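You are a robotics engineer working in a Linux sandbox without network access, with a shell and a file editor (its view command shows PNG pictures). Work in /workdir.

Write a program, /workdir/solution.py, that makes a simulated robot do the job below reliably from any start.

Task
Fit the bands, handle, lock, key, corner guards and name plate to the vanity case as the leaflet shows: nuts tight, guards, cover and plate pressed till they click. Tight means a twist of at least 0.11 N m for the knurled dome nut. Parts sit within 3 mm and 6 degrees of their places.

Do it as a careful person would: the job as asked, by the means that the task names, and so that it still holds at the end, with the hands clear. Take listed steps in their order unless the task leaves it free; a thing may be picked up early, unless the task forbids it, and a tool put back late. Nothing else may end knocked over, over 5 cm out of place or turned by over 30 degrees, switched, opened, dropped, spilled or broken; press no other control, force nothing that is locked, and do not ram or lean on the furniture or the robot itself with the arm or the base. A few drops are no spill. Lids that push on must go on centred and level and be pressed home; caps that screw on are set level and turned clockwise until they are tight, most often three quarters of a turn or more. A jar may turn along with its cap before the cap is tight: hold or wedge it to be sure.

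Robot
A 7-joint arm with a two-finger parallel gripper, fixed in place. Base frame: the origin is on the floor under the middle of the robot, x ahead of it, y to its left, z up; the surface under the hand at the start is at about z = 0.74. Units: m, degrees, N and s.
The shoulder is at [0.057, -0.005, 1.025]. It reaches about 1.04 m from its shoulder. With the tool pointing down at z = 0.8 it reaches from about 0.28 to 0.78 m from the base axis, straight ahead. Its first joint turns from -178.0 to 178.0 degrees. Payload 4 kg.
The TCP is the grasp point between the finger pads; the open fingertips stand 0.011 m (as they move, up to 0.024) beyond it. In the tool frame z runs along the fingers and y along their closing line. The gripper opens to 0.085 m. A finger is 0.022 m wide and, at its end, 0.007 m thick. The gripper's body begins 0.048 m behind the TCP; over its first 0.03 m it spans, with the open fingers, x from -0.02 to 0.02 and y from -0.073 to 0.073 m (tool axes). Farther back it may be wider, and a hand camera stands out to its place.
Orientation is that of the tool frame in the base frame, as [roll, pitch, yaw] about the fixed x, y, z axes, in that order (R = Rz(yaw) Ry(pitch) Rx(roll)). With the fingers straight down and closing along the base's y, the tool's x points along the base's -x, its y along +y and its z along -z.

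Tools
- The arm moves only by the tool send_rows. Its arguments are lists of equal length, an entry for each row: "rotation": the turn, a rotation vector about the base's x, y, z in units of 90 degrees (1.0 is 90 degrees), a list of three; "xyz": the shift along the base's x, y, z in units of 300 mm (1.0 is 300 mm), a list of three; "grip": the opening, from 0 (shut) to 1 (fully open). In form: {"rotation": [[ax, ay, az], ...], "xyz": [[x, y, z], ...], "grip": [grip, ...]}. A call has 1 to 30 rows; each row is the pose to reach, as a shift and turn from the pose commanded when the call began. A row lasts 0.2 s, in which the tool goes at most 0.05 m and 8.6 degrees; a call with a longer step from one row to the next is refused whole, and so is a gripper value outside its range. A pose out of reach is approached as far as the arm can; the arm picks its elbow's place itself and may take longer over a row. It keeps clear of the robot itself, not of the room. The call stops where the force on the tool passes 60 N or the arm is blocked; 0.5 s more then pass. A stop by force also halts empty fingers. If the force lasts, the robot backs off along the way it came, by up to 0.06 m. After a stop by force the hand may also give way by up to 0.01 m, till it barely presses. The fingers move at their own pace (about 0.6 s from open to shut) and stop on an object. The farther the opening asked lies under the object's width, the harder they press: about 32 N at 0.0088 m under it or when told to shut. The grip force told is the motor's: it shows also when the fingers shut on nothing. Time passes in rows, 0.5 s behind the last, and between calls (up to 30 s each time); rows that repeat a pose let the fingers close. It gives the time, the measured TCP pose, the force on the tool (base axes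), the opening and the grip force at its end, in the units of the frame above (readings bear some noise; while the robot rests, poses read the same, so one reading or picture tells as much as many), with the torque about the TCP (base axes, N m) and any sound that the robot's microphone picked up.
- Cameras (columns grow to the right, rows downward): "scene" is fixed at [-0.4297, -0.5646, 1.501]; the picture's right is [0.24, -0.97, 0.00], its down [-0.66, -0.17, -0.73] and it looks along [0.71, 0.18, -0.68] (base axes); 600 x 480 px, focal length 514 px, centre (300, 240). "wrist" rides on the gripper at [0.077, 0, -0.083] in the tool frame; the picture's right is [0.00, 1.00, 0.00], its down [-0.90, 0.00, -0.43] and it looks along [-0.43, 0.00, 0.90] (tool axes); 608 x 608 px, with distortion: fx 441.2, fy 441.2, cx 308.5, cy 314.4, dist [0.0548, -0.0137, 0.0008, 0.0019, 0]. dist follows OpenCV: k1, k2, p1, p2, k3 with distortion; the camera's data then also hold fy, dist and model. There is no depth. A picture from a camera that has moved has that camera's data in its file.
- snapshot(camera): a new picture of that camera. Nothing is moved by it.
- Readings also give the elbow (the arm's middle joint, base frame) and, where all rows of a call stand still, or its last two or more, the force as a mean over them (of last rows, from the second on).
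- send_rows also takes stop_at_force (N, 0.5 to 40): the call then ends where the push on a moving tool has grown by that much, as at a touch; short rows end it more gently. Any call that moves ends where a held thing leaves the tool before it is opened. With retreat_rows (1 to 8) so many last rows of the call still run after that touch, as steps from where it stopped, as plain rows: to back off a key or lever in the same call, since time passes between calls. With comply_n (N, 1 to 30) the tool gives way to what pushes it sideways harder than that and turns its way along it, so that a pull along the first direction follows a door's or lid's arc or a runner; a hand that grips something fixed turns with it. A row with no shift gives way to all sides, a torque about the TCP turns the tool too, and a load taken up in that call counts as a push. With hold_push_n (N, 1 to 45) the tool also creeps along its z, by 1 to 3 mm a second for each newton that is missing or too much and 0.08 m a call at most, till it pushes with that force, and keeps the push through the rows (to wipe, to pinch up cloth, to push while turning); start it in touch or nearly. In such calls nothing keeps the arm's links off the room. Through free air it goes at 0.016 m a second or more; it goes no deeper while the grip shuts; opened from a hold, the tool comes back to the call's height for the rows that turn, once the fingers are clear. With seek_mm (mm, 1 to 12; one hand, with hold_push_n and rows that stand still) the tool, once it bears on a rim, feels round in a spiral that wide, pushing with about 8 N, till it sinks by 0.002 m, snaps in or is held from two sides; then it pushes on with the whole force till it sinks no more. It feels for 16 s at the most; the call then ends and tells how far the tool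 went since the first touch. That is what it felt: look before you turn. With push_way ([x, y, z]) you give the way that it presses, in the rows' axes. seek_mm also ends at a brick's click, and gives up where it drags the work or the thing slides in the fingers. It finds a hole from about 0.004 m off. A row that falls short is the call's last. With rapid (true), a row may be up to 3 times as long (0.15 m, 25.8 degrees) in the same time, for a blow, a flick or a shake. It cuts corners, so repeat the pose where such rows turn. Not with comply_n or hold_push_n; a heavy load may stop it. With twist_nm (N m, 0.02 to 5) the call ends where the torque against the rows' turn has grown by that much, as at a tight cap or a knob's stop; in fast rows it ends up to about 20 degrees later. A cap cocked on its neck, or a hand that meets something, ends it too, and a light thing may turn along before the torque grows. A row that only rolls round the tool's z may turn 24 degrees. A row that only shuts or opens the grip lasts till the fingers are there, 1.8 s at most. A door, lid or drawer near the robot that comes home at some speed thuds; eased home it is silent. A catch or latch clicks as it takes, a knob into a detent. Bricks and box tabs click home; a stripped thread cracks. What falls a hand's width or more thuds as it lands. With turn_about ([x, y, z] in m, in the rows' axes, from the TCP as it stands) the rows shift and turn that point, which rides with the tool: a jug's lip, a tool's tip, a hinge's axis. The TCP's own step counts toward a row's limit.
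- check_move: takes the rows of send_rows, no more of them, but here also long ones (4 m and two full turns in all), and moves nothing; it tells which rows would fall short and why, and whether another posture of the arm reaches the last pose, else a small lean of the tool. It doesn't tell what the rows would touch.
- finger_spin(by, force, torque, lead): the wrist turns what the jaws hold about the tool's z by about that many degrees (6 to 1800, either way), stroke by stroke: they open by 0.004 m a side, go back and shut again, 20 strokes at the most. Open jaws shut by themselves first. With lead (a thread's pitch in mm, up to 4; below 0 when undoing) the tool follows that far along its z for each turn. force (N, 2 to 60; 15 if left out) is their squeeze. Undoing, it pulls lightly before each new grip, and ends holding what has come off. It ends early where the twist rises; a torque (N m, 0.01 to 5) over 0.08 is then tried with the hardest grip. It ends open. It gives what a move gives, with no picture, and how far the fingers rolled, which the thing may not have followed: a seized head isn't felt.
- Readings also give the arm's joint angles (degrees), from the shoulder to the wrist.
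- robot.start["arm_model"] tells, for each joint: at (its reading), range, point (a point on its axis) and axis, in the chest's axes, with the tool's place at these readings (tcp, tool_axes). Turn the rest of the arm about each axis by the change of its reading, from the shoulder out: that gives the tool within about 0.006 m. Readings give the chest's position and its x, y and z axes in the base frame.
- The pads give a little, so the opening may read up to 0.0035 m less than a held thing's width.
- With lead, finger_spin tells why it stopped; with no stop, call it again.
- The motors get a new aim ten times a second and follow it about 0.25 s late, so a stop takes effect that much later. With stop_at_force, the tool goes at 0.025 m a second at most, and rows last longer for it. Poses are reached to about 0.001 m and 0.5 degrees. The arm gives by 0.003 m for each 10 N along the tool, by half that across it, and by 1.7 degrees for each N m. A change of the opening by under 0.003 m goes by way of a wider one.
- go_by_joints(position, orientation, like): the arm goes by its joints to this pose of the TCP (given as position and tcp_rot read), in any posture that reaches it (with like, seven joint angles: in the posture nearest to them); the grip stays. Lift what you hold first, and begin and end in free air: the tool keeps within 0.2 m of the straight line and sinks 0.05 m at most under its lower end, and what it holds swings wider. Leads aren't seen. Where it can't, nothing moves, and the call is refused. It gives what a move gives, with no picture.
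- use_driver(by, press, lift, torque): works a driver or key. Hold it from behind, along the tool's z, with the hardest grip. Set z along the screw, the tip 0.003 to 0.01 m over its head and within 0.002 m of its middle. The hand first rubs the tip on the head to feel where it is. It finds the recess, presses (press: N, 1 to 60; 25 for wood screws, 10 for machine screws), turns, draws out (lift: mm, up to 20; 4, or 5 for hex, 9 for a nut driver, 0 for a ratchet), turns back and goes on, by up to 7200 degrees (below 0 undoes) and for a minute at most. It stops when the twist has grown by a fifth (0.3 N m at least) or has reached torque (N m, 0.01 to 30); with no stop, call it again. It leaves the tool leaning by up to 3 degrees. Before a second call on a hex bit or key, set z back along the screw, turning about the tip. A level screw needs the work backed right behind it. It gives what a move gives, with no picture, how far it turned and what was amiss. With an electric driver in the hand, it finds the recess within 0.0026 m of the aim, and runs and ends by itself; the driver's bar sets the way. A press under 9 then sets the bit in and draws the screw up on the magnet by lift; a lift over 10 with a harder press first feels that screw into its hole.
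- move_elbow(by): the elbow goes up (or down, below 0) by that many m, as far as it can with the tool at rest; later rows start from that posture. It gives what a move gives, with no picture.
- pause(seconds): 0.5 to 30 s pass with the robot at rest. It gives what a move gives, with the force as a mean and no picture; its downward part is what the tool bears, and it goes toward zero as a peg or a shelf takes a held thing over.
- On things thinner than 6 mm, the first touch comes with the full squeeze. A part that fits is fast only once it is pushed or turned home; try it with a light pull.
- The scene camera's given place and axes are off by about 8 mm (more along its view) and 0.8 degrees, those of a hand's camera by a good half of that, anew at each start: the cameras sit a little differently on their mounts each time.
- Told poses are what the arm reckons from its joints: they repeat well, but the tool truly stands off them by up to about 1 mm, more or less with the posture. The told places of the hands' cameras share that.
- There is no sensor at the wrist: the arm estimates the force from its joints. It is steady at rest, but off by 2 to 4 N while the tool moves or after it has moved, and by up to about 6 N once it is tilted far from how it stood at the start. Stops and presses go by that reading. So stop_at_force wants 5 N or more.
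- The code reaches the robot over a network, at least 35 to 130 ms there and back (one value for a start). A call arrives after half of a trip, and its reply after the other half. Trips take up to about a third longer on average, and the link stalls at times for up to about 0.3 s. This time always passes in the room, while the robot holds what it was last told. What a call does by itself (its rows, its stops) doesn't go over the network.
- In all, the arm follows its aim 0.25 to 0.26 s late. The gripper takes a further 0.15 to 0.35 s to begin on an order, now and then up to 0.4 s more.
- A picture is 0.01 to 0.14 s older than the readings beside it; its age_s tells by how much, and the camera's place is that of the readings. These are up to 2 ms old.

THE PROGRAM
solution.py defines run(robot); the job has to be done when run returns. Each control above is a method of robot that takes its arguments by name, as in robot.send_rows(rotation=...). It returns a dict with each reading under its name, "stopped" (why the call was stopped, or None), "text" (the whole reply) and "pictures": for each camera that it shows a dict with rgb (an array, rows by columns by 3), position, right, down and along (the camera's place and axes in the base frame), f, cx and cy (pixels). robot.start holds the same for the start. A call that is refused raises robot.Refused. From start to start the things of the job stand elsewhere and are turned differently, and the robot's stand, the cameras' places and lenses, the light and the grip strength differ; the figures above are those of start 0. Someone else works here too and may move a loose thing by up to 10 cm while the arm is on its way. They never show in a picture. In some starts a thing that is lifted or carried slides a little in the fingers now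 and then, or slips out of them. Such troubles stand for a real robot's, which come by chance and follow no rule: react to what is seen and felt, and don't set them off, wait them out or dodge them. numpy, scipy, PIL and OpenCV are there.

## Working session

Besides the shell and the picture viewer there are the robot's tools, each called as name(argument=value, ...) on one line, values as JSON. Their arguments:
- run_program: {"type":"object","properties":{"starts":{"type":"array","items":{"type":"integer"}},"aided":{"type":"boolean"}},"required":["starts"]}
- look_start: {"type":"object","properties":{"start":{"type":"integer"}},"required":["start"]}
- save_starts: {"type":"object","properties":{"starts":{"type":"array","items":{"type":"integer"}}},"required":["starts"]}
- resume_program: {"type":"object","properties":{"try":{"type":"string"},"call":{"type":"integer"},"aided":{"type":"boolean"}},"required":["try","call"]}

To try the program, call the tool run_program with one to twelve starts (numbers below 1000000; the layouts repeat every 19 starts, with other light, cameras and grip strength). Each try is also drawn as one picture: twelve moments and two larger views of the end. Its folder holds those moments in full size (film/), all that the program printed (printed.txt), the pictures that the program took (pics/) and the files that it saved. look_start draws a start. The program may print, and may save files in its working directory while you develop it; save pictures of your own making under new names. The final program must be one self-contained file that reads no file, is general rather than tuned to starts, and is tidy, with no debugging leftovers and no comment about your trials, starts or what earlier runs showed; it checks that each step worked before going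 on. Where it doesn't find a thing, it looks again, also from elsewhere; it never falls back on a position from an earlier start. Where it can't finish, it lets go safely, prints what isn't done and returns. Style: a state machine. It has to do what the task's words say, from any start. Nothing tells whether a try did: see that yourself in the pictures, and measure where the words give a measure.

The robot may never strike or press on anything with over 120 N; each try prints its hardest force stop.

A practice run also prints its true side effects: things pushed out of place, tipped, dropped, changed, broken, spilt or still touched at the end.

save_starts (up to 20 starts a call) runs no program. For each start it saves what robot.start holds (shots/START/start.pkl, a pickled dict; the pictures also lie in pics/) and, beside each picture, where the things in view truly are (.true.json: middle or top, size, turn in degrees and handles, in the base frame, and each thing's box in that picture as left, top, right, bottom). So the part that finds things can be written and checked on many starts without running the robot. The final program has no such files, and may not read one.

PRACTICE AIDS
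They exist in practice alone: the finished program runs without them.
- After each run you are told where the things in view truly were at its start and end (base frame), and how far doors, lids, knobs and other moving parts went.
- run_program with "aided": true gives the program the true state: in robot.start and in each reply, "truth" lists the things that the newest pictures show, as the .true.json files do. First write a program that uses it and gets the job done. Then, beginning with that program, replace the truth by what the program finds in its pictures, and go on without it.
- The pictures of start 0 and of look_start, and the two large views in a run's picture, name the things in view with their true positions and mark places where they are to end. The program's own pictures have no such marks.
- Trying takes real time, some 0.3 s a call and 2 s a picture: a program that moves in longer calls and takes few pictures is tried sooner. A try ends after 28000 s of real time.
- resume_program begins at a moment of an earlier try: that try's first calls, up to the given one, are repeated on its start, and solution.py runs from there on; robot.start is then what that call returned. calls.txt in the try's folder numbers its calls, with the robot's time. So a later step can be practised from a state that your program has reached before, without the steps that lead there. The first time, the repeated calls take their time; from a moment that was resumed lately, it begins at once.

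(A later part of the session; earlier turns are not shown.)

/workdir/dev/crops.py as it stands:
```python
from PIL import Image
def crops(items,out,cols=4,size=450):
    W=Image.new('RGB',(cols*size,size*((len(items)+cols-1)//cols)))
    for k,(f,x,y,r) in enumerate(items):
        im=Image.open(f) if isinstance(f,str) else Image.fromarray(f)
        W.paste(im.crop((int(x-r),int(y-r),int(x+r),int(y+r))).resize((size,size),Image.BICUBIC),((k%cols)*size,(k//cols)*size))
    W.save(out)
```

View /workdir/pics/a.png

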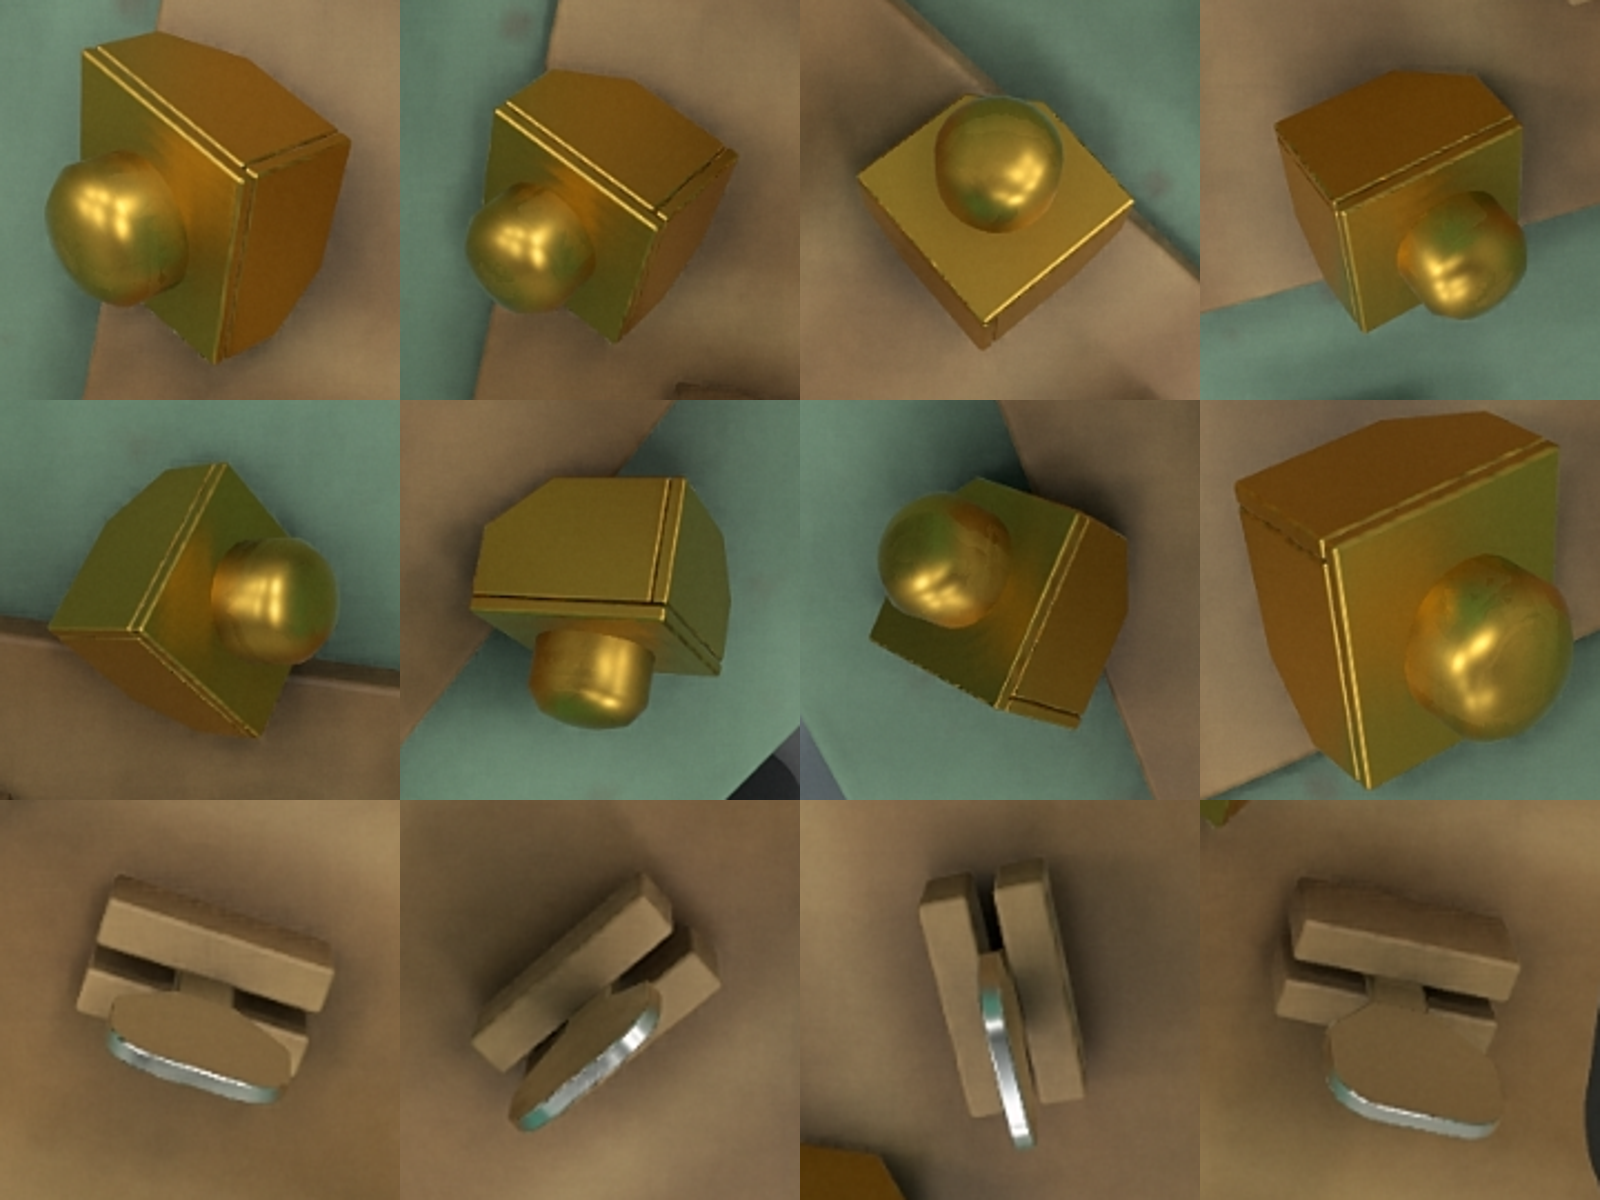

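View /workdir/pics/b.png

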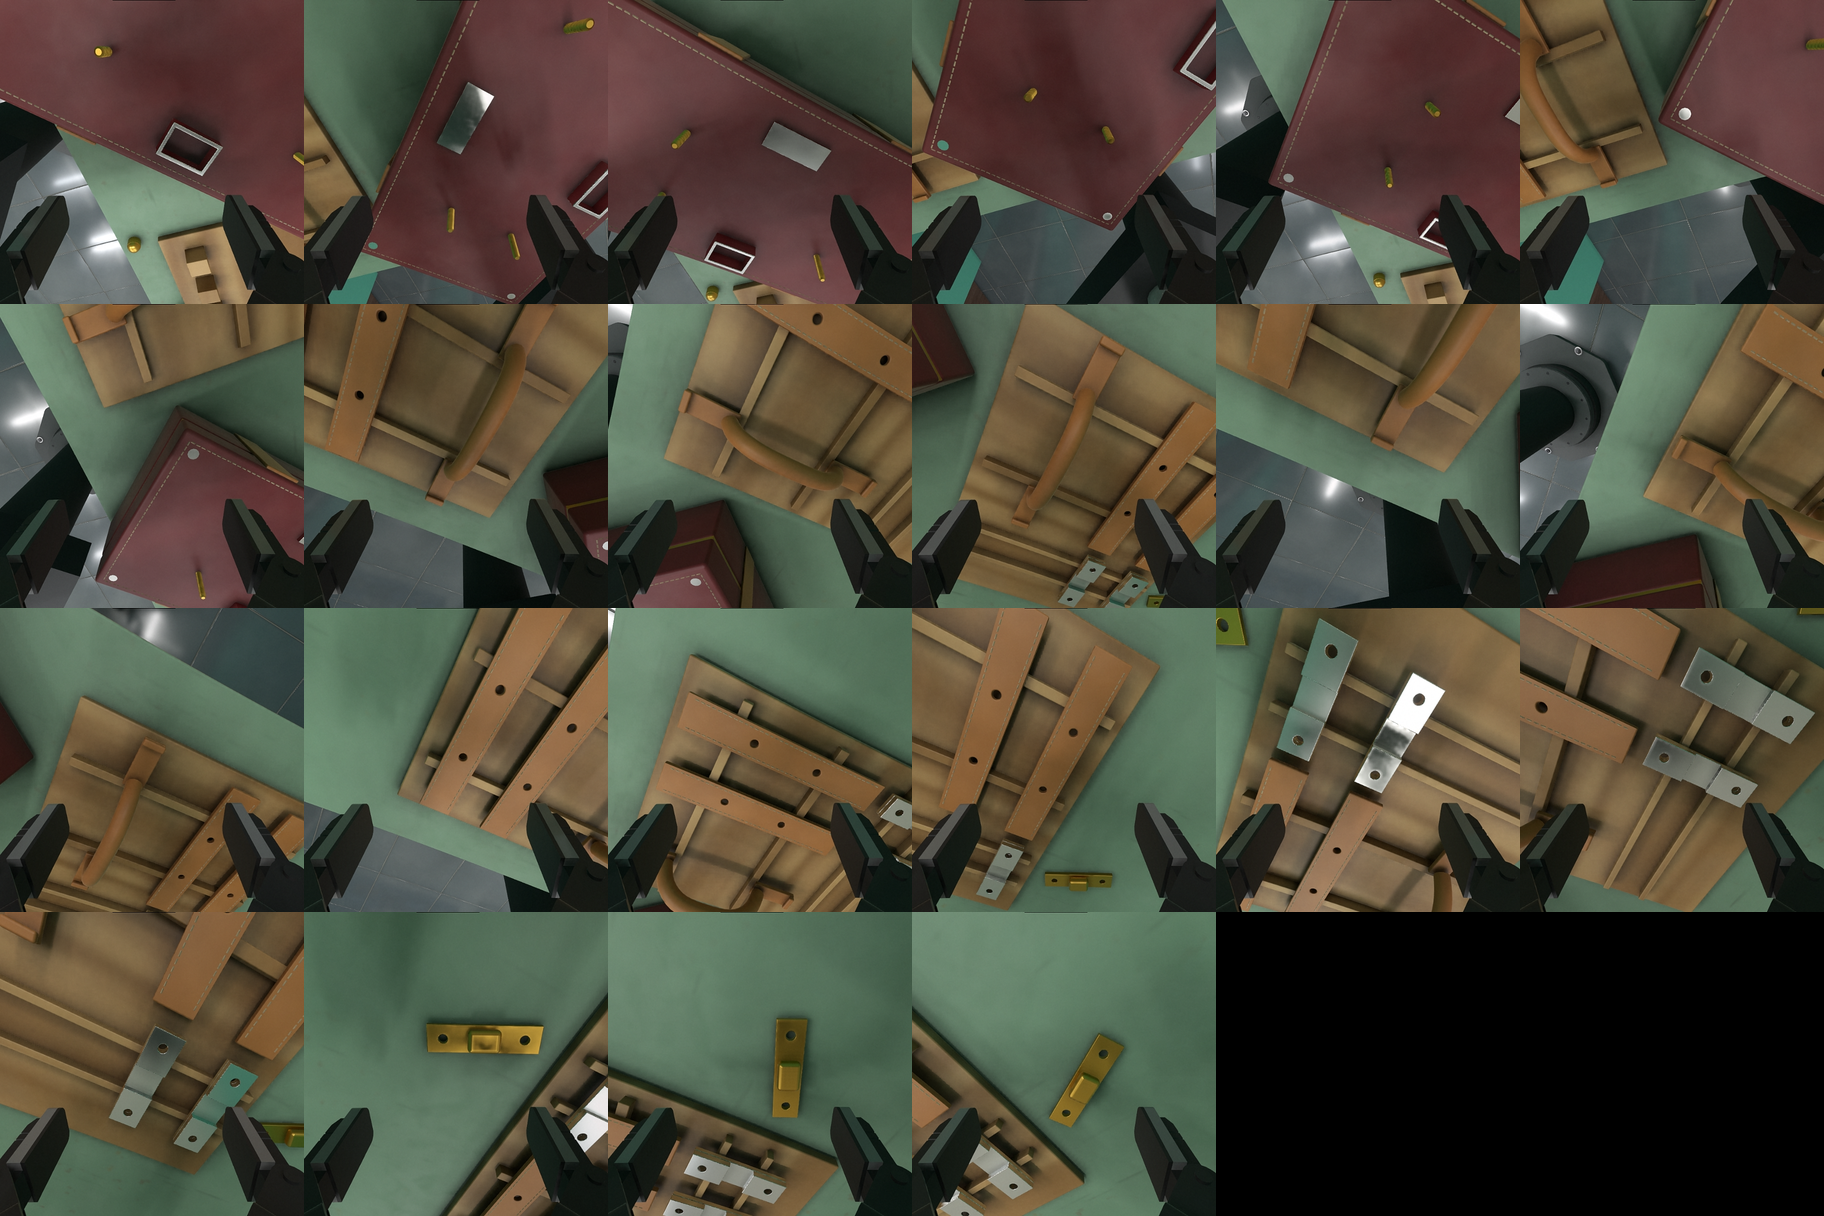

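```bash
cd /workdir; df -h . | tail -1
mkdir -p src; cat > src/a_geom.py <<'EOF'
import itertools
from dataclasses import dataclass, field

import cv2
import numpy as np
from scipy.spatial import ConvexHull
from scipy.spatial.transform import Rotation

MM = 1e-3
UP = np.array([0.0, 0.0, 1.0])


# ---------------------------------------------------------------- poses (4 x 4 matrices)

def unit(v):
    v = np.asarray(v, float)
    return v / np.maximum(np.linalg.norm(v, axis=-1, keepdims=True), 1e-12)


def pose(rotation=None, position=(0, 0, 0)):
    T = np.eye(4)
    if rotation is not None:
        T[:3, :3] = rotation
    T[:3, 3] = position
    return T


def shift(x=0.0, y=0.0, z=0.0):
    return pose(None, (x, y, z))


def turn(axis, degrees):
    i, j = {"x": (1, 2), "y": (2, 0), "z": (0, 1)}[axis]
    c, s = np.cos(np.radians(degrees)), np.sin(np.radians(degrees))
    T = np.eye(4)
    T[i, i], T[i, j], T[j, i], T[j, j] = c, -s, s, c
    return T


def inv(T):
    return pose(T[:3, :3].T, -T[:3, :3].T @ T[:3, 3])


def apply(T, points):
    return np.asarray(points, float) @ T[:3, :3].T + T[:3, 3]


def moved(T, by):
    return pose(T[:3, :3], T[:3, 3] + by)


def nudge(step):
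    """The pose of a small step: three shifts (m) and a rotation vector (rad)."""
    return pose(Rotation.from_rotvec(step[3:]).as_matrix(), step[:3])


def rotvec(T):
    return Rotation.from_matrix(T[:3, :3]).as_rotvec()


def gap(A, B):
    """Distance (m) and angle (degrees) between two poses."""
    cos = (np.sum(A[:3, :3] * B[:3, :3]) - 1) / 2
    return np.linalg.norm(A[:3, 3] - B[:3, 3]), np.degrees(np.arccos(np.clip(cos, -1, 1)))


def between(A, B, share):
    partial = Rotation.from_rotvec(share * rotvec(B @ inv(A))).as_matrix()
    return pose(partial @ A[:3, :3], A[:3, 3] + share * (B[:3, 3] - A[:3, 3]))


def heading(v):
    return np.degrees(np.arctan2(v[1], v[0]))


def lean(v):
    """Angle of a unit vector from the vertical."""
    return np.degrees(np.arccos(np.clip(v[2], -1, 1)))


def wrap(degrees, period=360.0):
    return (degrees + period / 2) % period - period / 2


EOF
cat > dev/arm0.py <<'EOF'
SHOULDER = np.array([0.06, 0.0, 1.025])
UPPER_ARM, FOREARM, HAND_LENGTH = 0.4208, 0.3143, 0.3095
def joints_for(T, swivel=0.0):
    wrist = T[:3, 3] - HAND_LENGTH * T[:3, 2] - SHOULDER
    d = np.linalg.norm(wrist)
    if not 0.26 < d < 0.724:
        return None
    n = wrist / d
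    over = unit(UP - n * n[2])
    side = np.cross(n, over)
    along = (UPPER_ARM ** 2 - FOREARM ** 2 + d * d) / (2 * d)
    s = np.radians(swivel)
    elbow = n * along + np.sqrt(UPPER_ARM ** 2 - along ** 2) * (np.cos(s) * over + np.sin(s) * side)
    q1, q2 = heading(elbow), lean(unit(elbow))
    if elbow[:2] @ wrist[:2] < 0:
        q1, q2 = wrap(q1 + 180), -q2
    A = turn("z", q1) @ turn("y", q2)
    fore = A[:3, :3].T @ unit(wrist - elbow)
    q3, q4 = -heading(fore), lean(fore)
    A = A @ turn("z", -q3) @ turn("y", q4)
    hand = A[:3, :3].T @ T[:3, 2]
    q5, q6 = -heading(hand), lean(hand)
    if abs(q5) > 120:
        q5, q6 = wrap(q5 + 180), -q6
    A = A @ turn("z", -q5) @ turn("y", q6)
    q7 = wrap(180 - heading(A[:3, :3].T @ T[:3, 0]))
    return np.array([q1, q2, q3, q4, q5, q6, q7])
def reading_pose(r): return pose(Rotation.from_euler('xyz',r['tcp_rot'],degrees=True).as_matrix(),r['position'])
def cam_pose(p): return pose(Rotation.from_matrix(np.c_[p['right'],p['down'],p['along']]).as_matrix(),p['position'])
def downward(h): return turn('z',h)@turn('x',180)
def cam_look(target,dist,head,tilt=0):
    "camera pose: picture-up towards heading head; tilt>0: camera displaced towards head, looking back"
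    return shift(*target)@turn('z',head)@turn('y',tilt)@shift(z=dist)@turn('z',-90)@turn('x',180)
class Arm:
    def __init__(s,robot):
        s.r=robot; s.last=robot.start; s.T=reading_pose(s.last); s.g=1.0
        s.mount=inv(s.T)@cam_pose(robot.start['pictures']['wrist']); s.log=[]
    def jump(s,T):
        q=joints_for(T)
        if q is None or abs(q[6])>172: print('no ik'); return False
        t=s.last['time']
        try: s.last=s.r.go_by_joints(position=list(T[:3,3]),orientation=list(Rotation.from_matrix(T[:3,:3]).as_euler('xyz',degrees=True)),like=list(q))
        except s.r.Refused as e: print('refused',e); return False
        s.T=T; d,a=gap(T,reading_pose(s.last))
        print('jump dt %.1f err %.2f %.2f'%(s.last['time']-t,d*1000,a),np.round(q),np.round(np.array(s.last['joint angles'])-q,1),s.last['stopped']); return True
    def line(s,T,g=None,step=0.04,hold=0,**kw):
        g=s.g if g is None else g; d,a=gap(s.T,T); n=int(max(1,np.ceil(d/step),np.ceil(a/8)))
        P=[between(s.T,T,(k+1)/n) for k in range(n)]+[T]*hold
        s.last=s.r.send_rows(rotation=[list(rotvec(p@inv(s.T))/(np.pi/2)) for p in P],xyz=[list((p[:3,3]-s.T[:3,3])/0.3) for p in P],grip=[g]*len(P),**kw)
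        s.T=T; s.g=g
        if s.last['stopped'] or 'commanded pose' in s.last['text']: s.T=reading_pose(s.last)
        return s.last
    def snap(s,tag):
        r=s.r.snapshot(camera='wrist'); p=dict(r['pictures']['wrist'])
        s.log.append(dict(tag=tag,pic=p,truth=r.get('truth'),last={k:v for k,v in s.last.items() if k not in('pictures','truth')}))
EOF
cat src/a_geom.py dev/arm0.py > solution.py; cat >> solution.py <<'EOF'
import pickle
np.set_printoptions(precision=4,suppress=True,linewidth=200)
def run(robot):
    a=Arm(robot); c=robot.start['truth'][0]; C=np.array(c['centre']); C[2]=0.823; a0=heading(C-SHOULDER)
    a.log.append(dict(tag='scene',pic=robot.start['pictures']['scene'],truth=robot.start['truth']))
    a.line(moved(a.T,[0,0,1.12-a.T[2,3]]))
    for r,azs in ((0.40,(60,20,-20,-60)),(0.70,(-65,-39,-13,13,39,65))):
        for az in azs:
            az+=a0; t=SHOULDER+r*turn('z',az)[:3,0]; t[2]=0.74
            if a.jump(cam_look(t,0.44,az)@inv(a.mount)): a.snap('survey')
    print(a.last['text'])
    for dist,h,tilt in ((0.33,0,0),(0.27,-150,25),(0.25,-75,8),(0.25,0,32),(0.25,75,8),(0.27,150,25),(0.22,0,0)):
        if a.jump(cam_look(C,dist,a0+h,tilt)@turn('x',-8)@inv(a.mount)): a.snap('case')
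    a.line(a.T,hold=3); a.snap('still')
    for w in (40,28,16,0):
        a.line(a.T,g=w/85); print(w,a.last['gripper_width']); a.snap('fingers')
    pickle.dump(a.log,open('log.pkl','wb'))
EOF
```

```text
/dev/vda        252G  1.6G   80G   2% /
```

run_program(starts=[0,1,3,6], aided=true)

```text
start 0: the program ran to its end; ended at 73 s after 43 calls; force stops 0; side effects: none; picture: runs/006_start0/film.png
truly, at the start (base frame, m): red vanity case middle [0.362, -0.481, 0.794], turned 133.0 degrees; tan leather band middle [0.578, -0.041, 0.76], turned -134.0 degrees; tan leather band middle [0.536, -0.084, 0.76], turned -134.0 degrees; tan leather handle middle [0.523, -0.237, 0.776], turned -94.0 degrees; brass handle bridge middle [0.408, -0.174, 0.755], turned 136.0 degrees; brass handle bridge middle [0.541, -0.404, 0.746], turned -10.0 degrees; steel lock barrel middle [0.184, -0.348, 0.75], turned 37.0 degrees; small case key middle [0.035, -0.657, 0.767], turned -135.0 degrees; steel handle saddle middle [0.638, -0.175, 0.762], turned -134.0 degrees; steel handle saddle middle [0.676, -0.135, 0.762], turned -134.0 degrees; brass corner guard middle [0.062, -0.728, 0.758], turned 48.0 degrees; brass corner guard middle [0.045, -0.56, 0.758], turned -107.0 degrees; knurled dome nut middle [0.225, -0.315, 0.748], turned -155.0 degrees; knurled dome nut middle [0.335, -0.631, 0.748], turned -154.0 degrees; knurled dome nut middle [0.268, -0.81, 0.748], turned -62.0 degrees; knurled dome nut middle [0.219, -0.504, 0.748], turned 176.0 degrees
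truly, at the end (base frame, m): red vanity case middle [0.362, -0.481, 0.794], turned 133.0 degrees; tan leather band middle [0.578, -0.041, 0.76], turned -134.0 degrees; tan leather band middle [0.536, -0.084, 0.76], turned -134.0 degrees; tan leather handle middle [0.523, -0.237, 0.776], turned -94.0 degrees; brass handle bridge middle [0.408, -0.174, 0.755], turned 136.0 degrees; brass handle bridge middle [0.541, -0.404, 0.746], turned -10.0 degrees; steel lock barrel middle [0.184, -0.348, 0.75], turned 37.0 degrees; small case key middle [0.035, -0.657, 0.767], turned -135.0 degrees; steel handle saddle middle [0.638, -0.175, 0.762], turned -134.0 degrees; steel handle saddle middle [0.676, -0.135, 0.762], turned -134.0 degrees; brass corner guard middle [0.062, -0.728, 0.758], turned 48.0 degrees; brass corner guard middle [0.045, -0.56, 0.758], turned -107.0 degrees; knurled dome nut middle [0.225, -0.315, 0.748], turned -155.0 degrees; knurled dome nut middle [0.335, -0.631, 0.748], turned -154.0 degrees; knurled dome nut middle [0.268, -0.81, 0.748], turned -62.0 degrees; knurled dome nut middle [0.219, -0.504, 0.748], turned 176.0 degrees
jump dt 7.2 err 0.54 0.25 [  2.  -9.   0. 116.  -0.  48.   0.] [ 0.8 -0.1  0.8  0.1  0.4 -0.1 -0.1] None
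jump dt 2.6 err 0.43 0.16 [-38.  -9.  -0. 116.  -0.  48.   0.] [ 0.4 -0.   0.9  0.  -0.3  0.1  0.7] None
jump dt 2.5 err 0.73 0.06 [-78.  -9.  -0. 116.  -0.  48.   0.] [ 3.4 -0.1  3.3  0.1  0.6  0.1 -0.3] None
jump dt 2.6 err 0.58 0.39 [-118.   -9.   -0.  116.   -0.   48.    0.] [ 3.9 -0.1  3.8  0.   0.5  0.1  0.1] None
jump dt 3.2 err 0.65 0.34 [-123.   32.    0.   64.   -0.   59.    0.] [ 1.  -0.1  2.1  0.2 -1.6 -0.1  1.5] None
jump dt 2.0 err 0.60 0.22 [-97.  32.   0.  64.  -0.  59.   0.] [-1.   0.  -2.  -0.1  1.7  0.1 -1.1] None
jump dt 2.2 err 0.55 0.29 [-71.  32.  -0.  64.  -0.  59.   0.] [-0.2  0.1 -0.4 -0.4  0.5  0.4 -0.1] None
jump dt 2.0 err 0.45 0.07 [-45.  32.  -0.  64.  -0.  59.   0.] [-0.2  0.  -0.2  0.   0.2 -0.  -0. ] None
jump dt 2.1 err 0.81 0.05 [-19.  32.   0.  64.  -0.  59.   0.] [-0.2  0.  -0.3 -0.1  0.3  0.2 -0.1] None
jump dt 2.0 err 0.38 0.28 [ 7. 32.  0. 64. -0. 59.  0.] [-0.4  0.1 -0.8 -0.2  0.8  0.3 -0.4] None
time: 29.4
position: [0.7217, 0.0819, 1.0718]
tcp_rot: [179.8, -25.2, 7.2]
wrist_force: [-0.1, -0.5, -0.1]
wrist_torque: [-0.04, -0.13, 0.07]
gripper_width: 0.0851
grip_force: 0.1
joint angles: [6.6, 31.9, -0.8, 63.7, 0.7, 59.2, -0.3]
elbow: [0.281, 0.02, 1.382]
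chest position: [0.0002, 0.0001, 1.0249]
chest axes: [[1.0, 0.0001, 0.0], [-0.0001, 1.0, 0.0], [0.0, 0.0, 1.0]]
jump dt 3.6 err 0.79 0.30 [-58.  17.  -0.  88.  -0.  58.   0.] [ 1.1 -0.3  2.   0.3 -1.2 -0.4  1.4] None
jump dt 8.1 err 0.59 0.32 [ -62.   30.    0.   77.   -5.   67. -145.] [ 2.4  0.1  4.1 -0.3 -2.1  0.7  1.6] None
jump dt 3.8 err 0.58 0.27 [-50.  36.  -0.  69.  10.  74. -85.] [-0.2 -0.2 -0.1  0.3  0.3 -0.3 -0.1] None
no ik
jump dt 9.3 err 0.53 0.32 [-66.  37.  -0.  69. -10.  74.  85.] [-0.4  0.2 -0.6 -0.4  0.6  0.4 -0.3] None
jump dt 3.8 err 0.54 0.23 [-54.  30.  -0.  77.   5.  67. 144.] [-1.1  0.1 -1.7 -0.2  1.1  0.3 -0.5] None
jump dt 8.1 err 0.15 0.18 [-58.  23.  -0. 101.  -0.  39.   0.] [ 2.1 -0.2  3.   0.2 -1.9 -0.   1.8] None
40 0.0396
28 0.0277
16 0.0158
0 0.0

start 1: the program ran to its end; ended at 74 s after 43 calls; force stops 0; side effects: none; picture: runs/006_start1/film.png
truly, at the start (base frame, m): red vanity case middle [0.451, -0.451, 0.794], turned -135.0 degrees; tan leather band middle [0.699, -0.07, 0.76], turned -131.0 degrees; tan leather band middle [0.659, -0.115, 0.76], turned -131.0 degrees; tan leather handle middle [0.294, -0.24, 0.764], turned -20.0 degrees; brass handle bridge middle [0.765, -0.308, 0.755], turned 67.0 degrees; brass handle bridge middle [0.531, -0.127, 0.756], turned -114.0 degrees; steel lock barrel middle [0.006, -0.735, 0.75], turned -77.0 degrees; small case key middle [0.07, -0.621, 0.767], turned -135.0 degrees; steel handle saddle middle [0.765, -0.201, 0.762], turned -131.0 degrees; steel handle saddle middle [0.801, -0.159, 0.762], turned -131.0 degrees; brass corner guard middle [0.21, -0.417, 0.749], turned -165.0 degrees; brass corner guard middle [0.19, -0.544, 0.758], turned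 123.0 degrees; knurled dome nut middle [0.253, -0.382, 0.748], turned -157.0 degrees; knurled dome nut middle [0.354, -0.809, 0.748], turned 77.0 degrees; knurled dome nut middle [-0.051, -0.627, 0.748], turned 147.0 degrees; knurled dome nut middle [0.064, -0.584, 0.757], turned 48.0 degrees
truly, at the end (base frame, m): red vanity case middle [0.451, -0.451, 0.794], turned -135.0 degrees; tan leather band middle [0.699, -0.07, 0.76], turned -131.0 degrees; tan leather band middle [0.659, -0.115, 0.76], turned -131.0 degrees; tan leather handle middle [0.294, -0.24, 0.764], turned -20.0 degrees; brass handle bridge middle [0.531, -0.127, 0.756], turned -114.0 degrees; steel lock barrel middle [0.006, -0.735, 0.75], turned -77.0 degrees; small case key middle [0.07, -0.621, 0.767], turned -135.0 degrees; steel handle saddle middle [0.765, -0.201, 0.762], turned -131.0 degrees; steel handle saddle middle [0.801, -0.159, 0.762], turned -131.0 degrees; brass corner guard middle [0.21, -0.417, 0.749], turned -165.0 degrees; brass corner guard middle [0.19, -0.544, 0.758], turned 123.0 degrees; knurled dome nut middle [0.253, -0.382, 0.748], turned -157.0 degrees; knurled dome nut middle [0.354, -0.809, 0.748], turned 77.0 degrees; knurled dome nut middle [-0.051, -0.627, 0.748], turned 147.0 degrees; knurled dome nut middle [0.064, -0.584, 0.757], turned 48.0 degrees; name plate middle [0.198, -0.587, 0.761], turned -135.0 degrees
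jump dt 7.8 err 0.75 0.26 [ 11.  -9.  -0. 116.   0.  48.  -0.] [ 0.9 -0.1  1.1  0.   0.2  0.1 -0.1] None
jump dt 2.5 err 0.42 0.37 [-29.  -9.   0. 116.   0.  48.  -0.] [ 1.4  0.1  1.6 -0.2  0.1  0.4  0.4] None
jump dt 2.6 err 0.22 0.17 [-69.  -9.   0. 116.   0.  48.  -0.] [-0.7 -0.  -0.3 -0.1 -0.3  0.2  0.5] None
jump dt 2.5 err 0.50 0.33 [-109.   -9.    0.  116.    0.   48.   -0.] [ 3.9 -0.2  3.9  0.   0.4  0.2  0. ] None
jump dt 3.0 err 0.45 0.28 [-114.   32.   -0.   64.    0.   59.   -0.] [ 1.8  0.   3.6 -0.1 -2.7  0.4  1.9] None
jump dt 2.1 err 0.65 0.24 [-88.  32.   0.  64.   0.  59.  -0.] [ 0.8  0.1  1.7 -0.3 -1.3  0.4  0.7] None
jump dt 2.7 err 0.85 0.19 [-62.  32.   0.  64.   0.  59.  -0.] [-0.7 -0.1 -0.9  0.1  0.2 -0.   0. ] None
jump dt 2.0 err 0.83 0.28 [-36.  32.   0.  64.   0.  59.  -0.] [ 0.3 -0.3  0.6  0.5 -0.4 -0.4  0.5] None
jump dt 1.9 err 0.78 0.13 [-10.  32.   0.  64.   0.  59.  -0.] [-0.1 -0.2 -0.   0.2  0.  -0.   0.1] None
jump dt 2.7 err 1.56 0.15 [16. 32.  0. 64.  0. 59. -0.] [-0.5  0.  -0.5 -0.3  0.1  0.3  0.1] None
time: 31.0
position: [0.7014, 0.1834, 1.0735]
tcp_rot: [-179.9, -25.5, 15.8]
wrist_force: [-0.2, -0.9, 2.3]
wrist_torque: [-0.02, 0.23, -0.3]
gripper_width: 0.0852
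grip_force: 0.0
joint angles: [15.5, 31.7, -0.5, 63.8, 0.2, 59.0, 0.0]
elbow: [0.2741, 0.0541, 1.3832]
chest position: [-0.0, 0.0, 1.0248]
chest axes: [[1.0, 0.0, 0.0], [0.0, 1.0, 0.0], [0.0, 0.0, 1.0]]
jump dt 3.7 err 0.34 0.23 [-49.  21.   0.  82.   0.  59.  -0.] [ 0.2 -0.1  0.4  0.  -0.  -0.1  0.3] None
jump dt 8.0 err 0.98 0.10 [ -53.   34.   -0.   70.   -4.   70. -145.] [ 1.4 -0.1  3.   0.2 -2.  -0.   1.6] None
jump dt 3.8 err 0.64 0.28 [-42.  41.   0.  61.  10.  77. -84.] [-1.   0.  -2.   0.1  1.6 -0.2 -0.7] None
no ik
jump dt 9.3 err 0.42 0.10 [-56.  40.   0.  61. -10.  77.  85.] [-0.4 -0.1 -0.5  0.1  0.3 -0.1 -0. ] None
jump dt 3.8 err 0.48 0.10 [-46.  34.   0.  70.   4.  70. 145.] [-0.4  0.  -0.8  0.   0.6 -0.  -0.3] None
jump dt 8.0 err 0.63 0.13 [-49.  27.  -0.  95.   0.  41.  -0.] [ 0.6  0.1  1.1 -0.2 -0.9  0.3  0.9] None
40 0.0405
28 0.0285
16 0.0165
0 0.0

start 3: the program ran to its end; ended at 72 s after 44 calls; force stops 0; side effects: none; picture: runs/006_start3/film.png
truly, at the start (base frame, m): red vanity case middle [0.524, 0.002, 0.794], turned 10.0 degrees; tan leather band middle [0.387, 0.405, 0.76], turned -91.0 degrees; tan leather band middle [0.386, 0.345, 0.76], turned -91.0 degrees; tan leather handle middle [0.645, 0.259, 0.764], turned 77.0 degrees; brass handle bridge middle [0.458, 0.199, 0.76], turned -101.0 degrees; brass handle bridge middle [0.258, 0.199, 0.746], turned -175.0 degrees; steel lock barrel middle [0.382, -0.33, 0.759], turned -98.0 degrees; small case key middle [0.439, -0.34, 0.767], turned -90.0 degrees; steel handle saddle middle [0.522, 0.348, 0.762], turned -91.0 degrees; steel handle saddle middle [0.523, 0.403, 0.762], turned -91.0 degrees; brass corner guard middle [0.287, -0.231, 0.753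], turned 128.0 degrees; brass corner guard middle [0.283, -0.026, 0.749], turned 144.0 degrees; knurled dome nut middle [0.325, -0.433, 0.748], turned -6.0 degrees; knurled dome nut middle [0.705, -0.191, 0.748], turned -74.0 degrees; knurled dome nut middle [0.527, -0.368, 0.757], turned 28.0 degrees; knurled dome nut middle [0.642, -0.163, 0.748], turned 146.0 degrees
truly, at the end (base frame, m): red vanity case middle [0.524, 0.002, 0.794], turned 10.0 degrees; tan leather band middle [0.387, 0.405, 0.76], turned -91.0 degrees; tan leather band middle [0.386, 0.345, 0.76], turned -91.0 degrees; tan leather handle middle [0.645, 0.259, 0.764], turned 77.0 degrees; brass handle bridge middle [0.458, 0.199, 0.76], turned -101.0 degrees; brass handle bridge middle [0.258, 0.199, 0.746], turned -175.0 degrees; steel lock barrel middle [0.382, -0.33, 0.759], turned -98.0 degrees; small case key middle [0.439, -0.34, 0.767], turned -90.0 degrees; steel handle saddle middle [0.522, 0.348, 0.762], turned -91.0 degrees; steel handle saddle middle [0.523, 0.403, 0.762], turned -91.0 degrees; brass corner guard middle [0.287, -0.231, 0.753], turned 128.0 degrees; brass corner guard middle [0.283, -0.026, 0.749], turned 144.0 degrees; knurled dome nut middle [0.325, -0.433, 0.748], turned -6.0 degrees; knurled dome nut middle [0.705, -0.191, 0.748], turned -74.0 degrees; knurled dome nut middle [0.527, -0.368, 0.757], turned 28.0 degrees; knurled dome nut middle [0.642, -0.163, 0.748], turned 146.0 degrees
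jump dt 7.9 err 0.07 0.27 [ 60.  -9.  -0. 116.   0.  48.  -0.] [-3.5  0.  -2.6 -0.1 -1.1 -0.   1.6] None
jump dt 2.6 err 0.75 0.22 [ 20.  -9.   0. 116.   0.  48.  -0.] [-0.6  0.  -0.  -0.1 -0.6  0.1  0.7] None
jump dt 2.7 err 0.82 0.32 [-20.  -9.  -0. 116.   0.  48.  -0.] [ 1.7  0.   2.1 -0.2 -0.1  0.3  0.4] None
refused it found no way there; nothing moved
jump dt 3.3 err 0.70 0.19 [-65.  32.  -0.  64.   0.  59.  -0.] [ 0.3 -0.1  1.   0.2 -0.7 -0.1  0.8] None
jump dt 2.0 err 0.42 0.23 [-39.  32.   0.  64.   0.  59.  -0.] [ 0.1  0.1  0.3 -0.1 -0.   0.2  0.1] None
jump dt 1.9 err 0.49 0.16 [-13.  32.  -0.  64.   0.  59.  -0.] [ 0.1 -0.   0.5 -0.1 -0.4  0.3  0.3] None
jump dt 2.1 err 0.85 0.16 [13. 32. -0. 64.  0. 59. -0.] [-0.2  0.1 -0.3 -0.   0.2  0.1  0.1] None
jump dt 2.2 err 0.67 0.29 [39. 32.  0. 64.  0. 59. -0.] [-0.4 -0.  -0.8  0.1  0.9 -0.1 -0.3] None
jump dt 2.1 err 0.41 0.22 [65. 32.  0. 64.  0. 59. -0.] [ 0.   0.1  0.4 -0.2 -0.5  0.3  0.3] None
time: 28.0
position: [0.3381, 0.6043, 1.0718]
tcp_rot: [-179.8, -25.3, 65.1]
wrist_force: [-0.5, 0.8, -0.4]
wrist_torque: [-0.06, -0.13, -0.12]
gripper_width: 0.0853
grip_force: 0.1
joint angles: [65.3, 31.6, 0.4, 64.2, -0.5, 58.9, 0.2]
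elbow: [0.1571, 0.1981, 1.383]
chest position: [-0.0, -0.0, 1.0248]
chest axes: [[1.0, 0.0001, 0.0], [-0.0001, 1.0, 0.0], [0.0, 0.0, 1.0]]
jump dt 3.7 err 0.47 0.34 [  0.   3.   0. 105.   0.  54.  -0.] [ 3.3 -0.2  3.9  0.3 -0.4 -0.3  0.9] None
jump dt 8.0 err 0.16 0.35 [  -4.   17.   -0.   97.   -5.   60. -143.] [ 0.5 -0.1  0.6  0.2 -0.  -0.2  0.3] None
jump dt 3.5 err 0.28 0.18 [ 10.  23.  -0.  92.  10.  65. -89.] [-0.4 -0.  -0.6 -0.   0.4  0.  -0.2] None
jump dt 5.3 err 0.31 0.11 [ 0. 40.  0. 63.  0. 91. -0.] [-0.3 -0.1 -0.3  0.2  0.3 -0.1 -0. ] None
jump dt 5.2 err 0.63 0.46 [-10.  23.  -0.  92. -10.  65.  89.] [-2.1  0.3 -2.9 -0.4  1.5  0.2 -1.5] None
jump dt 3.6 err 0.33 0.21 [  5.  16.  -0.  97.   5.  60. 143.] [-0.7 -0.1 -0.5  0.1 -0.  -0.2  0.4] None
jump dt 8.0 err 0.30 0.12 [  0.  11.   0. 119.   0.  33.  -0.] [-0.1  0.1  0.1 -0.2 -0.2  0.3  0.2] None
40 0.0403
28 0.0284
16 0.0166
0 0.0

start 6: the program ran to its end; ended at 75 s after 45 calls; force stops 0; side effects: none; picture: runs/006_start6/film.png
truly, at the start (base frame, m): red vanity case middle [0.36, -0.283, 0.794], turned -91.0 degrees; tan leather band middle [0.631, 0.012, 0.76], turned -135.0 degrees; tan leather band middle [0.589, -0.03, 0.76], turned -135.0 degrees; tan leather handle middle [0.524, -0.092, 0.782], turned -45.0 degrees; brass handle bridge middle [0.537, -0.48, 0.746], turned 150.0 degrees; brass handle bridge middle [0.791, -0.018, 0.746], turned 161.0 degrees; steel lock barrel middle [0.26, -0.474, 0.759], turned -99.0 degrees; small case key middle [0.105, -0.586, 0.767], turned -135.0 degrees; steel handle saddle middle [0.689, -0.123, 0.762], turned -135.0 degrees; steel handle saddle middle [0.728, -0.084, 0.762], turned -135.0 degrees; brass corner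 guard middle [0.475, -0.45, 0.749], turned 176.0 degrees; brass corner guard middle [0.05, -0.588, 0.758], turned 29.0 degrees; knurled dome nut middle [0.433, -0.62, 0.748], turned -32.0 degrees; knurled dome nut middle [0.122, -0.317, 0.748], turned -44.0 degrees; knurled dome nut middle [0.046, -0.719, 0.748], turned -128.0 degrees; knurled dome nut middle [0.373, -0.801, 0.748], turned 101.0 degrees
truly, at the end (base frame, m): red vanity case middle [0.36, -0.283, 0.794], turned -91.0 degrees; tan leather band middle [0.589, -0.03, 0.76], turned -135.0 degrees; tan leather handle middle [0.524, -0.092, 0.782], turned -45.0 degrees; brass handle bridge middle [0.537, -0.48, 0.746], turned 150.0 degrees; brass handle bridge middle [0.791, -0.018, 0.746], turned 161.0 degrees; steel lock barrel middle [0.26, -0.474, 0.759], turned -99.0 degrees; small case key middle [0.105, -0.586, 0.767], turned -135.0 degrees; steel handle saddle middle [0.689, -0.123, 0.762], turned -135.0 degrees; steel handle saddle middle [0.728, -0.084, 0.762], turned -135.0 degrees; brass corner guard middle [0.475, -0.45, 0.749], turned 176.0 degrees; brass corner guard middle [0.05, -0.588, 0.758], turned 29.0 degrees; knurled dome nut middle [0.433, -0.62, 0.748], turned -32.0 degrees; knurled dome nut middle [0.122, -0.317, 0.748], turned -44.0 degrees; knurled dome nut middle [0.046, -0.719, 0.748], turned -128.0 degrees; knurled dome nut middle [0.373, -0.801, 0.748], turned 101.0 degrees; name plate middle [0.234, -0.551, 0.761], turned -135.0 degrees
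jump dt 8.2 err 0.61 0.17 [ 17.  -9.   0. 116.   0.  48.  -0.] [ 1.3  0.   1.1 -0.   0.5  0.  -0.5] None
jump dt 2.6 err 0.50 0.22 [-23.  -9.  -0. 116.   0.  48.  -0.] [ 1.6 -0.3  1.8  0.3  0.2 -0.2  0.2] None
jump dt 2.6 err 0.31 0.13 [-63.  -9.  -0. 116.   0.  48.  -0.] [ 0.9 -0.2  1.   0.1  0.2 -0.2 -0.1] None
jump dt 2.5 err 0.81 0.13 [-103.   -9.   -0.  116.    0.   48.   -0.] [ 3.3 -0.3  3.1  0.2  0.9 -0.1 -0.7] None
jump dt 3.1 err 0.61 0.33 [-108.   31.   -0.   65.    0.   59.   -0.] [ 1.3  0.1  2.6 -0.2 -1.9  0.5  1.2] None
jump dt 2.0 err 0.50 0.28 [-82.  31.  -0.  65.   0.  59.  -0.] [ 0.9  0.   1.8 -0.2 -1.   0.4  0.8] None
jump dt 2.0 err 0.55 0.41 [-56.  31.  -0.  65.   0.  59.  -0.] [ 0.6 -0.1  1.1 -0.  -0.4 -0.  -0. ] None
jump dt 2.2 err 0.66 0.24 [-30.  31.   0.  65.   0.  59.  -0.] [ 0.1  0.1  0.1 -0.2  0.2  0.3  0.1] None
jump dt 2.1 err 0.24 0.30 [-4. 31. -0. 65.  0. 59. -0.] [-0.2  0.1 -0.4 -0.2  0.6  0.3 -0.3] None
jump dt 2.0 err 0.30 0.09 [22. 31.  0. 65.  0. 59. -0.] [-0.6  0.  -1.  -0.1  0.7  0.1 -0.3] None
time: 30.5
position: [0.6782, 0.2457, 1.0716]
tcp_rot: [179.9, -25.4, 21.6]
wrist_force: [-0.7, -1.1, 0.9]
wrist_torque: [0.33, 0.01, -0.15]
gripper_width: 0.0852
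grip_force: 0.0
joint angles: [21.1, 31.5, -1.0, 64.4, 0.8, 58.6, -0.5]
elbow: [0.2672, 0.0742, 1.384]
chest position: [0.0, 0.0, 1.025]
chest axes: [[1.0, 0.0001, 0.0], [-0.0001, 1.0, 0.0], [0.0, 0.0, 1.0]]
jump dt 3.7 err 0.47 0.23 [-43.  -4.  -0. 112.   0.  54.  -0.] [ 1.2 -0.2  1.3  0.1  0.2 -0.1  0. ] None
jump dt 8.0 err 0.60 0.25 [ -49.   10.   -0.  106.   -5.   58. -142.] [ 2.7 -0.2  3.4  0.1 -0.6  0.1  0.9] None
jump dt 3.3 err 0.33 0.21 [-32.  17.   0. 101.  11.  62. -91.] [-2.9  0.1 -3.4 -0.1  1.   0.3 -0.9] None
jump dt 5.5 err 0.17 0.32 [-43.  33.  -0.  76.   0.  85.  -0.] [ 0.4 -0.1  0.9  0.1 -0.3 -0.   0.7] None
jump dt 5.4 err 0.40 0.20 [-54.  17.  -0. 101. -11.  62.  91.] [-0.   0.1  0.2 -0.1  0.   0.3  0.1] None
jump dt 3.5 err 0.28 0.24 [-38.  10.   0. 106.   5.  58. 142.] [-2.5 -0.  -2.5 -0.1  0.3  0.  -0.1] None
jump dt 8.0 err 0.18 0.20 [-43.   5.  -0. 127.   0.  31.  -0.] [ 5.5 -0.3  6.4  0.3 -1.8 -0.1  2.2] None
40 0.0405
28 0.0284
16 0.0163
0 0.0
```

```bash
cd /workdir
cat > dev/util.py <<'EOF'
import pickle, numpy as np, cv2
from PIL import Image
np.set_printoptions(precision=4,suppress=True,linewidth=200)
def load(run): return pickle.load(open(f'/workdir/runs/{run}/log.pkl','rb'))
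def grid(ims,out='/workdir/pics/a.png',cols=4,scale=1.0):
    ims=[cv2.resize(i,None,fx=scale,fy=scale,interpolation=cv2.INTER_AREA if scale<1 else cv2.INTER_CUBIC) for i in ims]
    ims=[i if i.ndim==3 else np.dstack([i]*3) for i in ims]
    h=max(i.shape[0] for i in ims); w=max(i.shape[1] for i in ims); cols=min(cols,len(ims))
    W=np.zeros((h*((len(ims)+cols-1)//cols),w*cols,3),np.uint8)
    for k,i in enumerate(ims): W[(k//cols)*h:(k//cols)*h+i.shape[0],(k%cols)*w:(k%cols)*w+i.shape[1]]=i
    Image.fromarray(W).save(out)
EOF
PYTHONPATH=dev python3 -c "
from util import *
L=load('006_start0')
grid([l['pic']['rgb'] for l in L[1:]],cols=7,scale=0.42)
print([ (l['tag'],l['pic']['age_s']) for l in L])
"
```

```text
Traceback (most recent call last):
  File "<string>", line 2, in <module>
    from util import *
  File "/workdir/dev/util.py", line 1, in <module>
    import pickle, numpy as np, cv2
ModuleNotFoundError: No module named 'cv2'
```

View /workdir/pics/a.png

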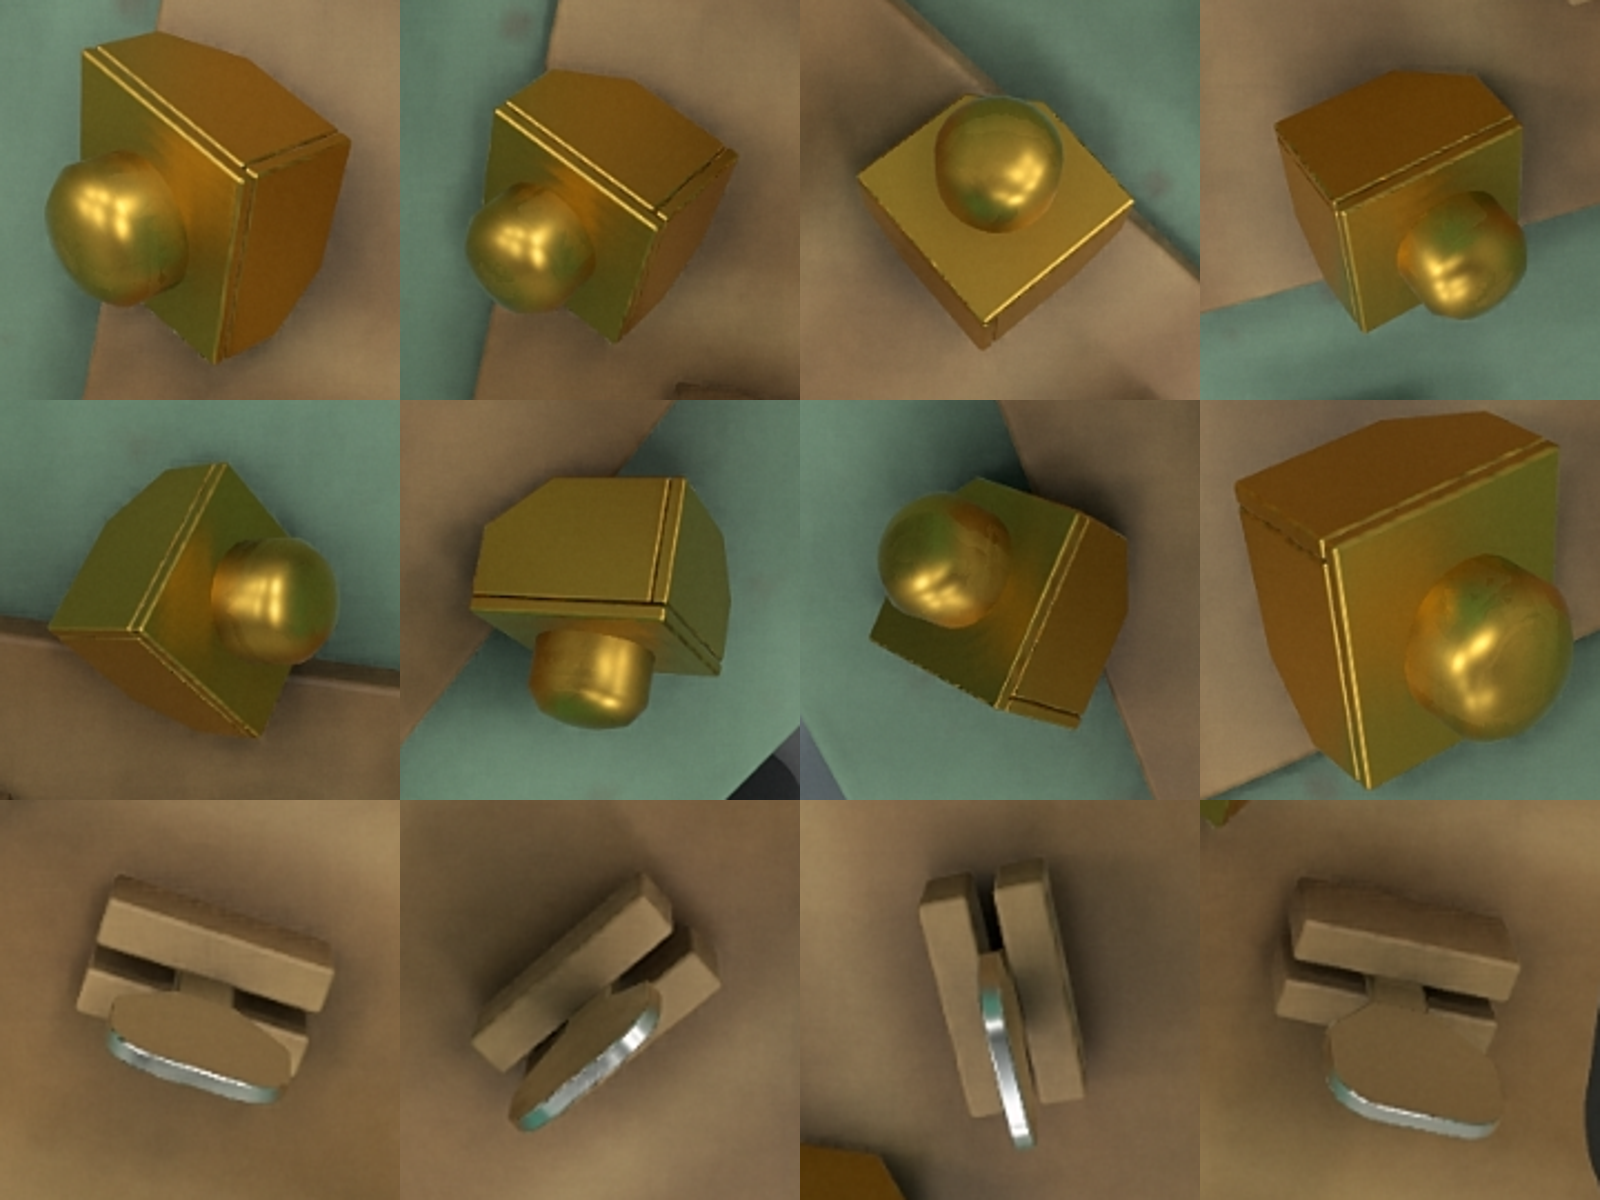

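```bash
cd /workdir; echo $PYTHONPATH; printf '#!/bin/bash\nPYTHONPATH=/workdir/dev:/workdir:$PYTHONPATH exec python3 "$@"\n' > py; chmod +x py; ./py -c "
from util import *
L=load('006_start0')
grid([l['pic']['rgb'] for l in L[1:]],cols=7,scale=0.42)
print([ (l['tag'],l['pic']['age_s']) for l in L])
"
```

```text
[('scene', 0.052), ('survey', 0.03), ('survey', 0.027), ('survey', 0.045), ('survey', 0.022), ('survey', 0.029), ('survey', 0.041), ('survey', 0.029), ('survey', 0.02), ('survey', 0.048), ('survey', 0.026), ('case', 0.026), ('case', 0.025), ('case', 0.025), ('case', 0.039), ('case', 0.036), ('case', 0.038), ('still', 0.033), ('fingers', 0.049), ('fingers', 0.041), ('fingers', 0.046), ('fingers', 0.029)]
```

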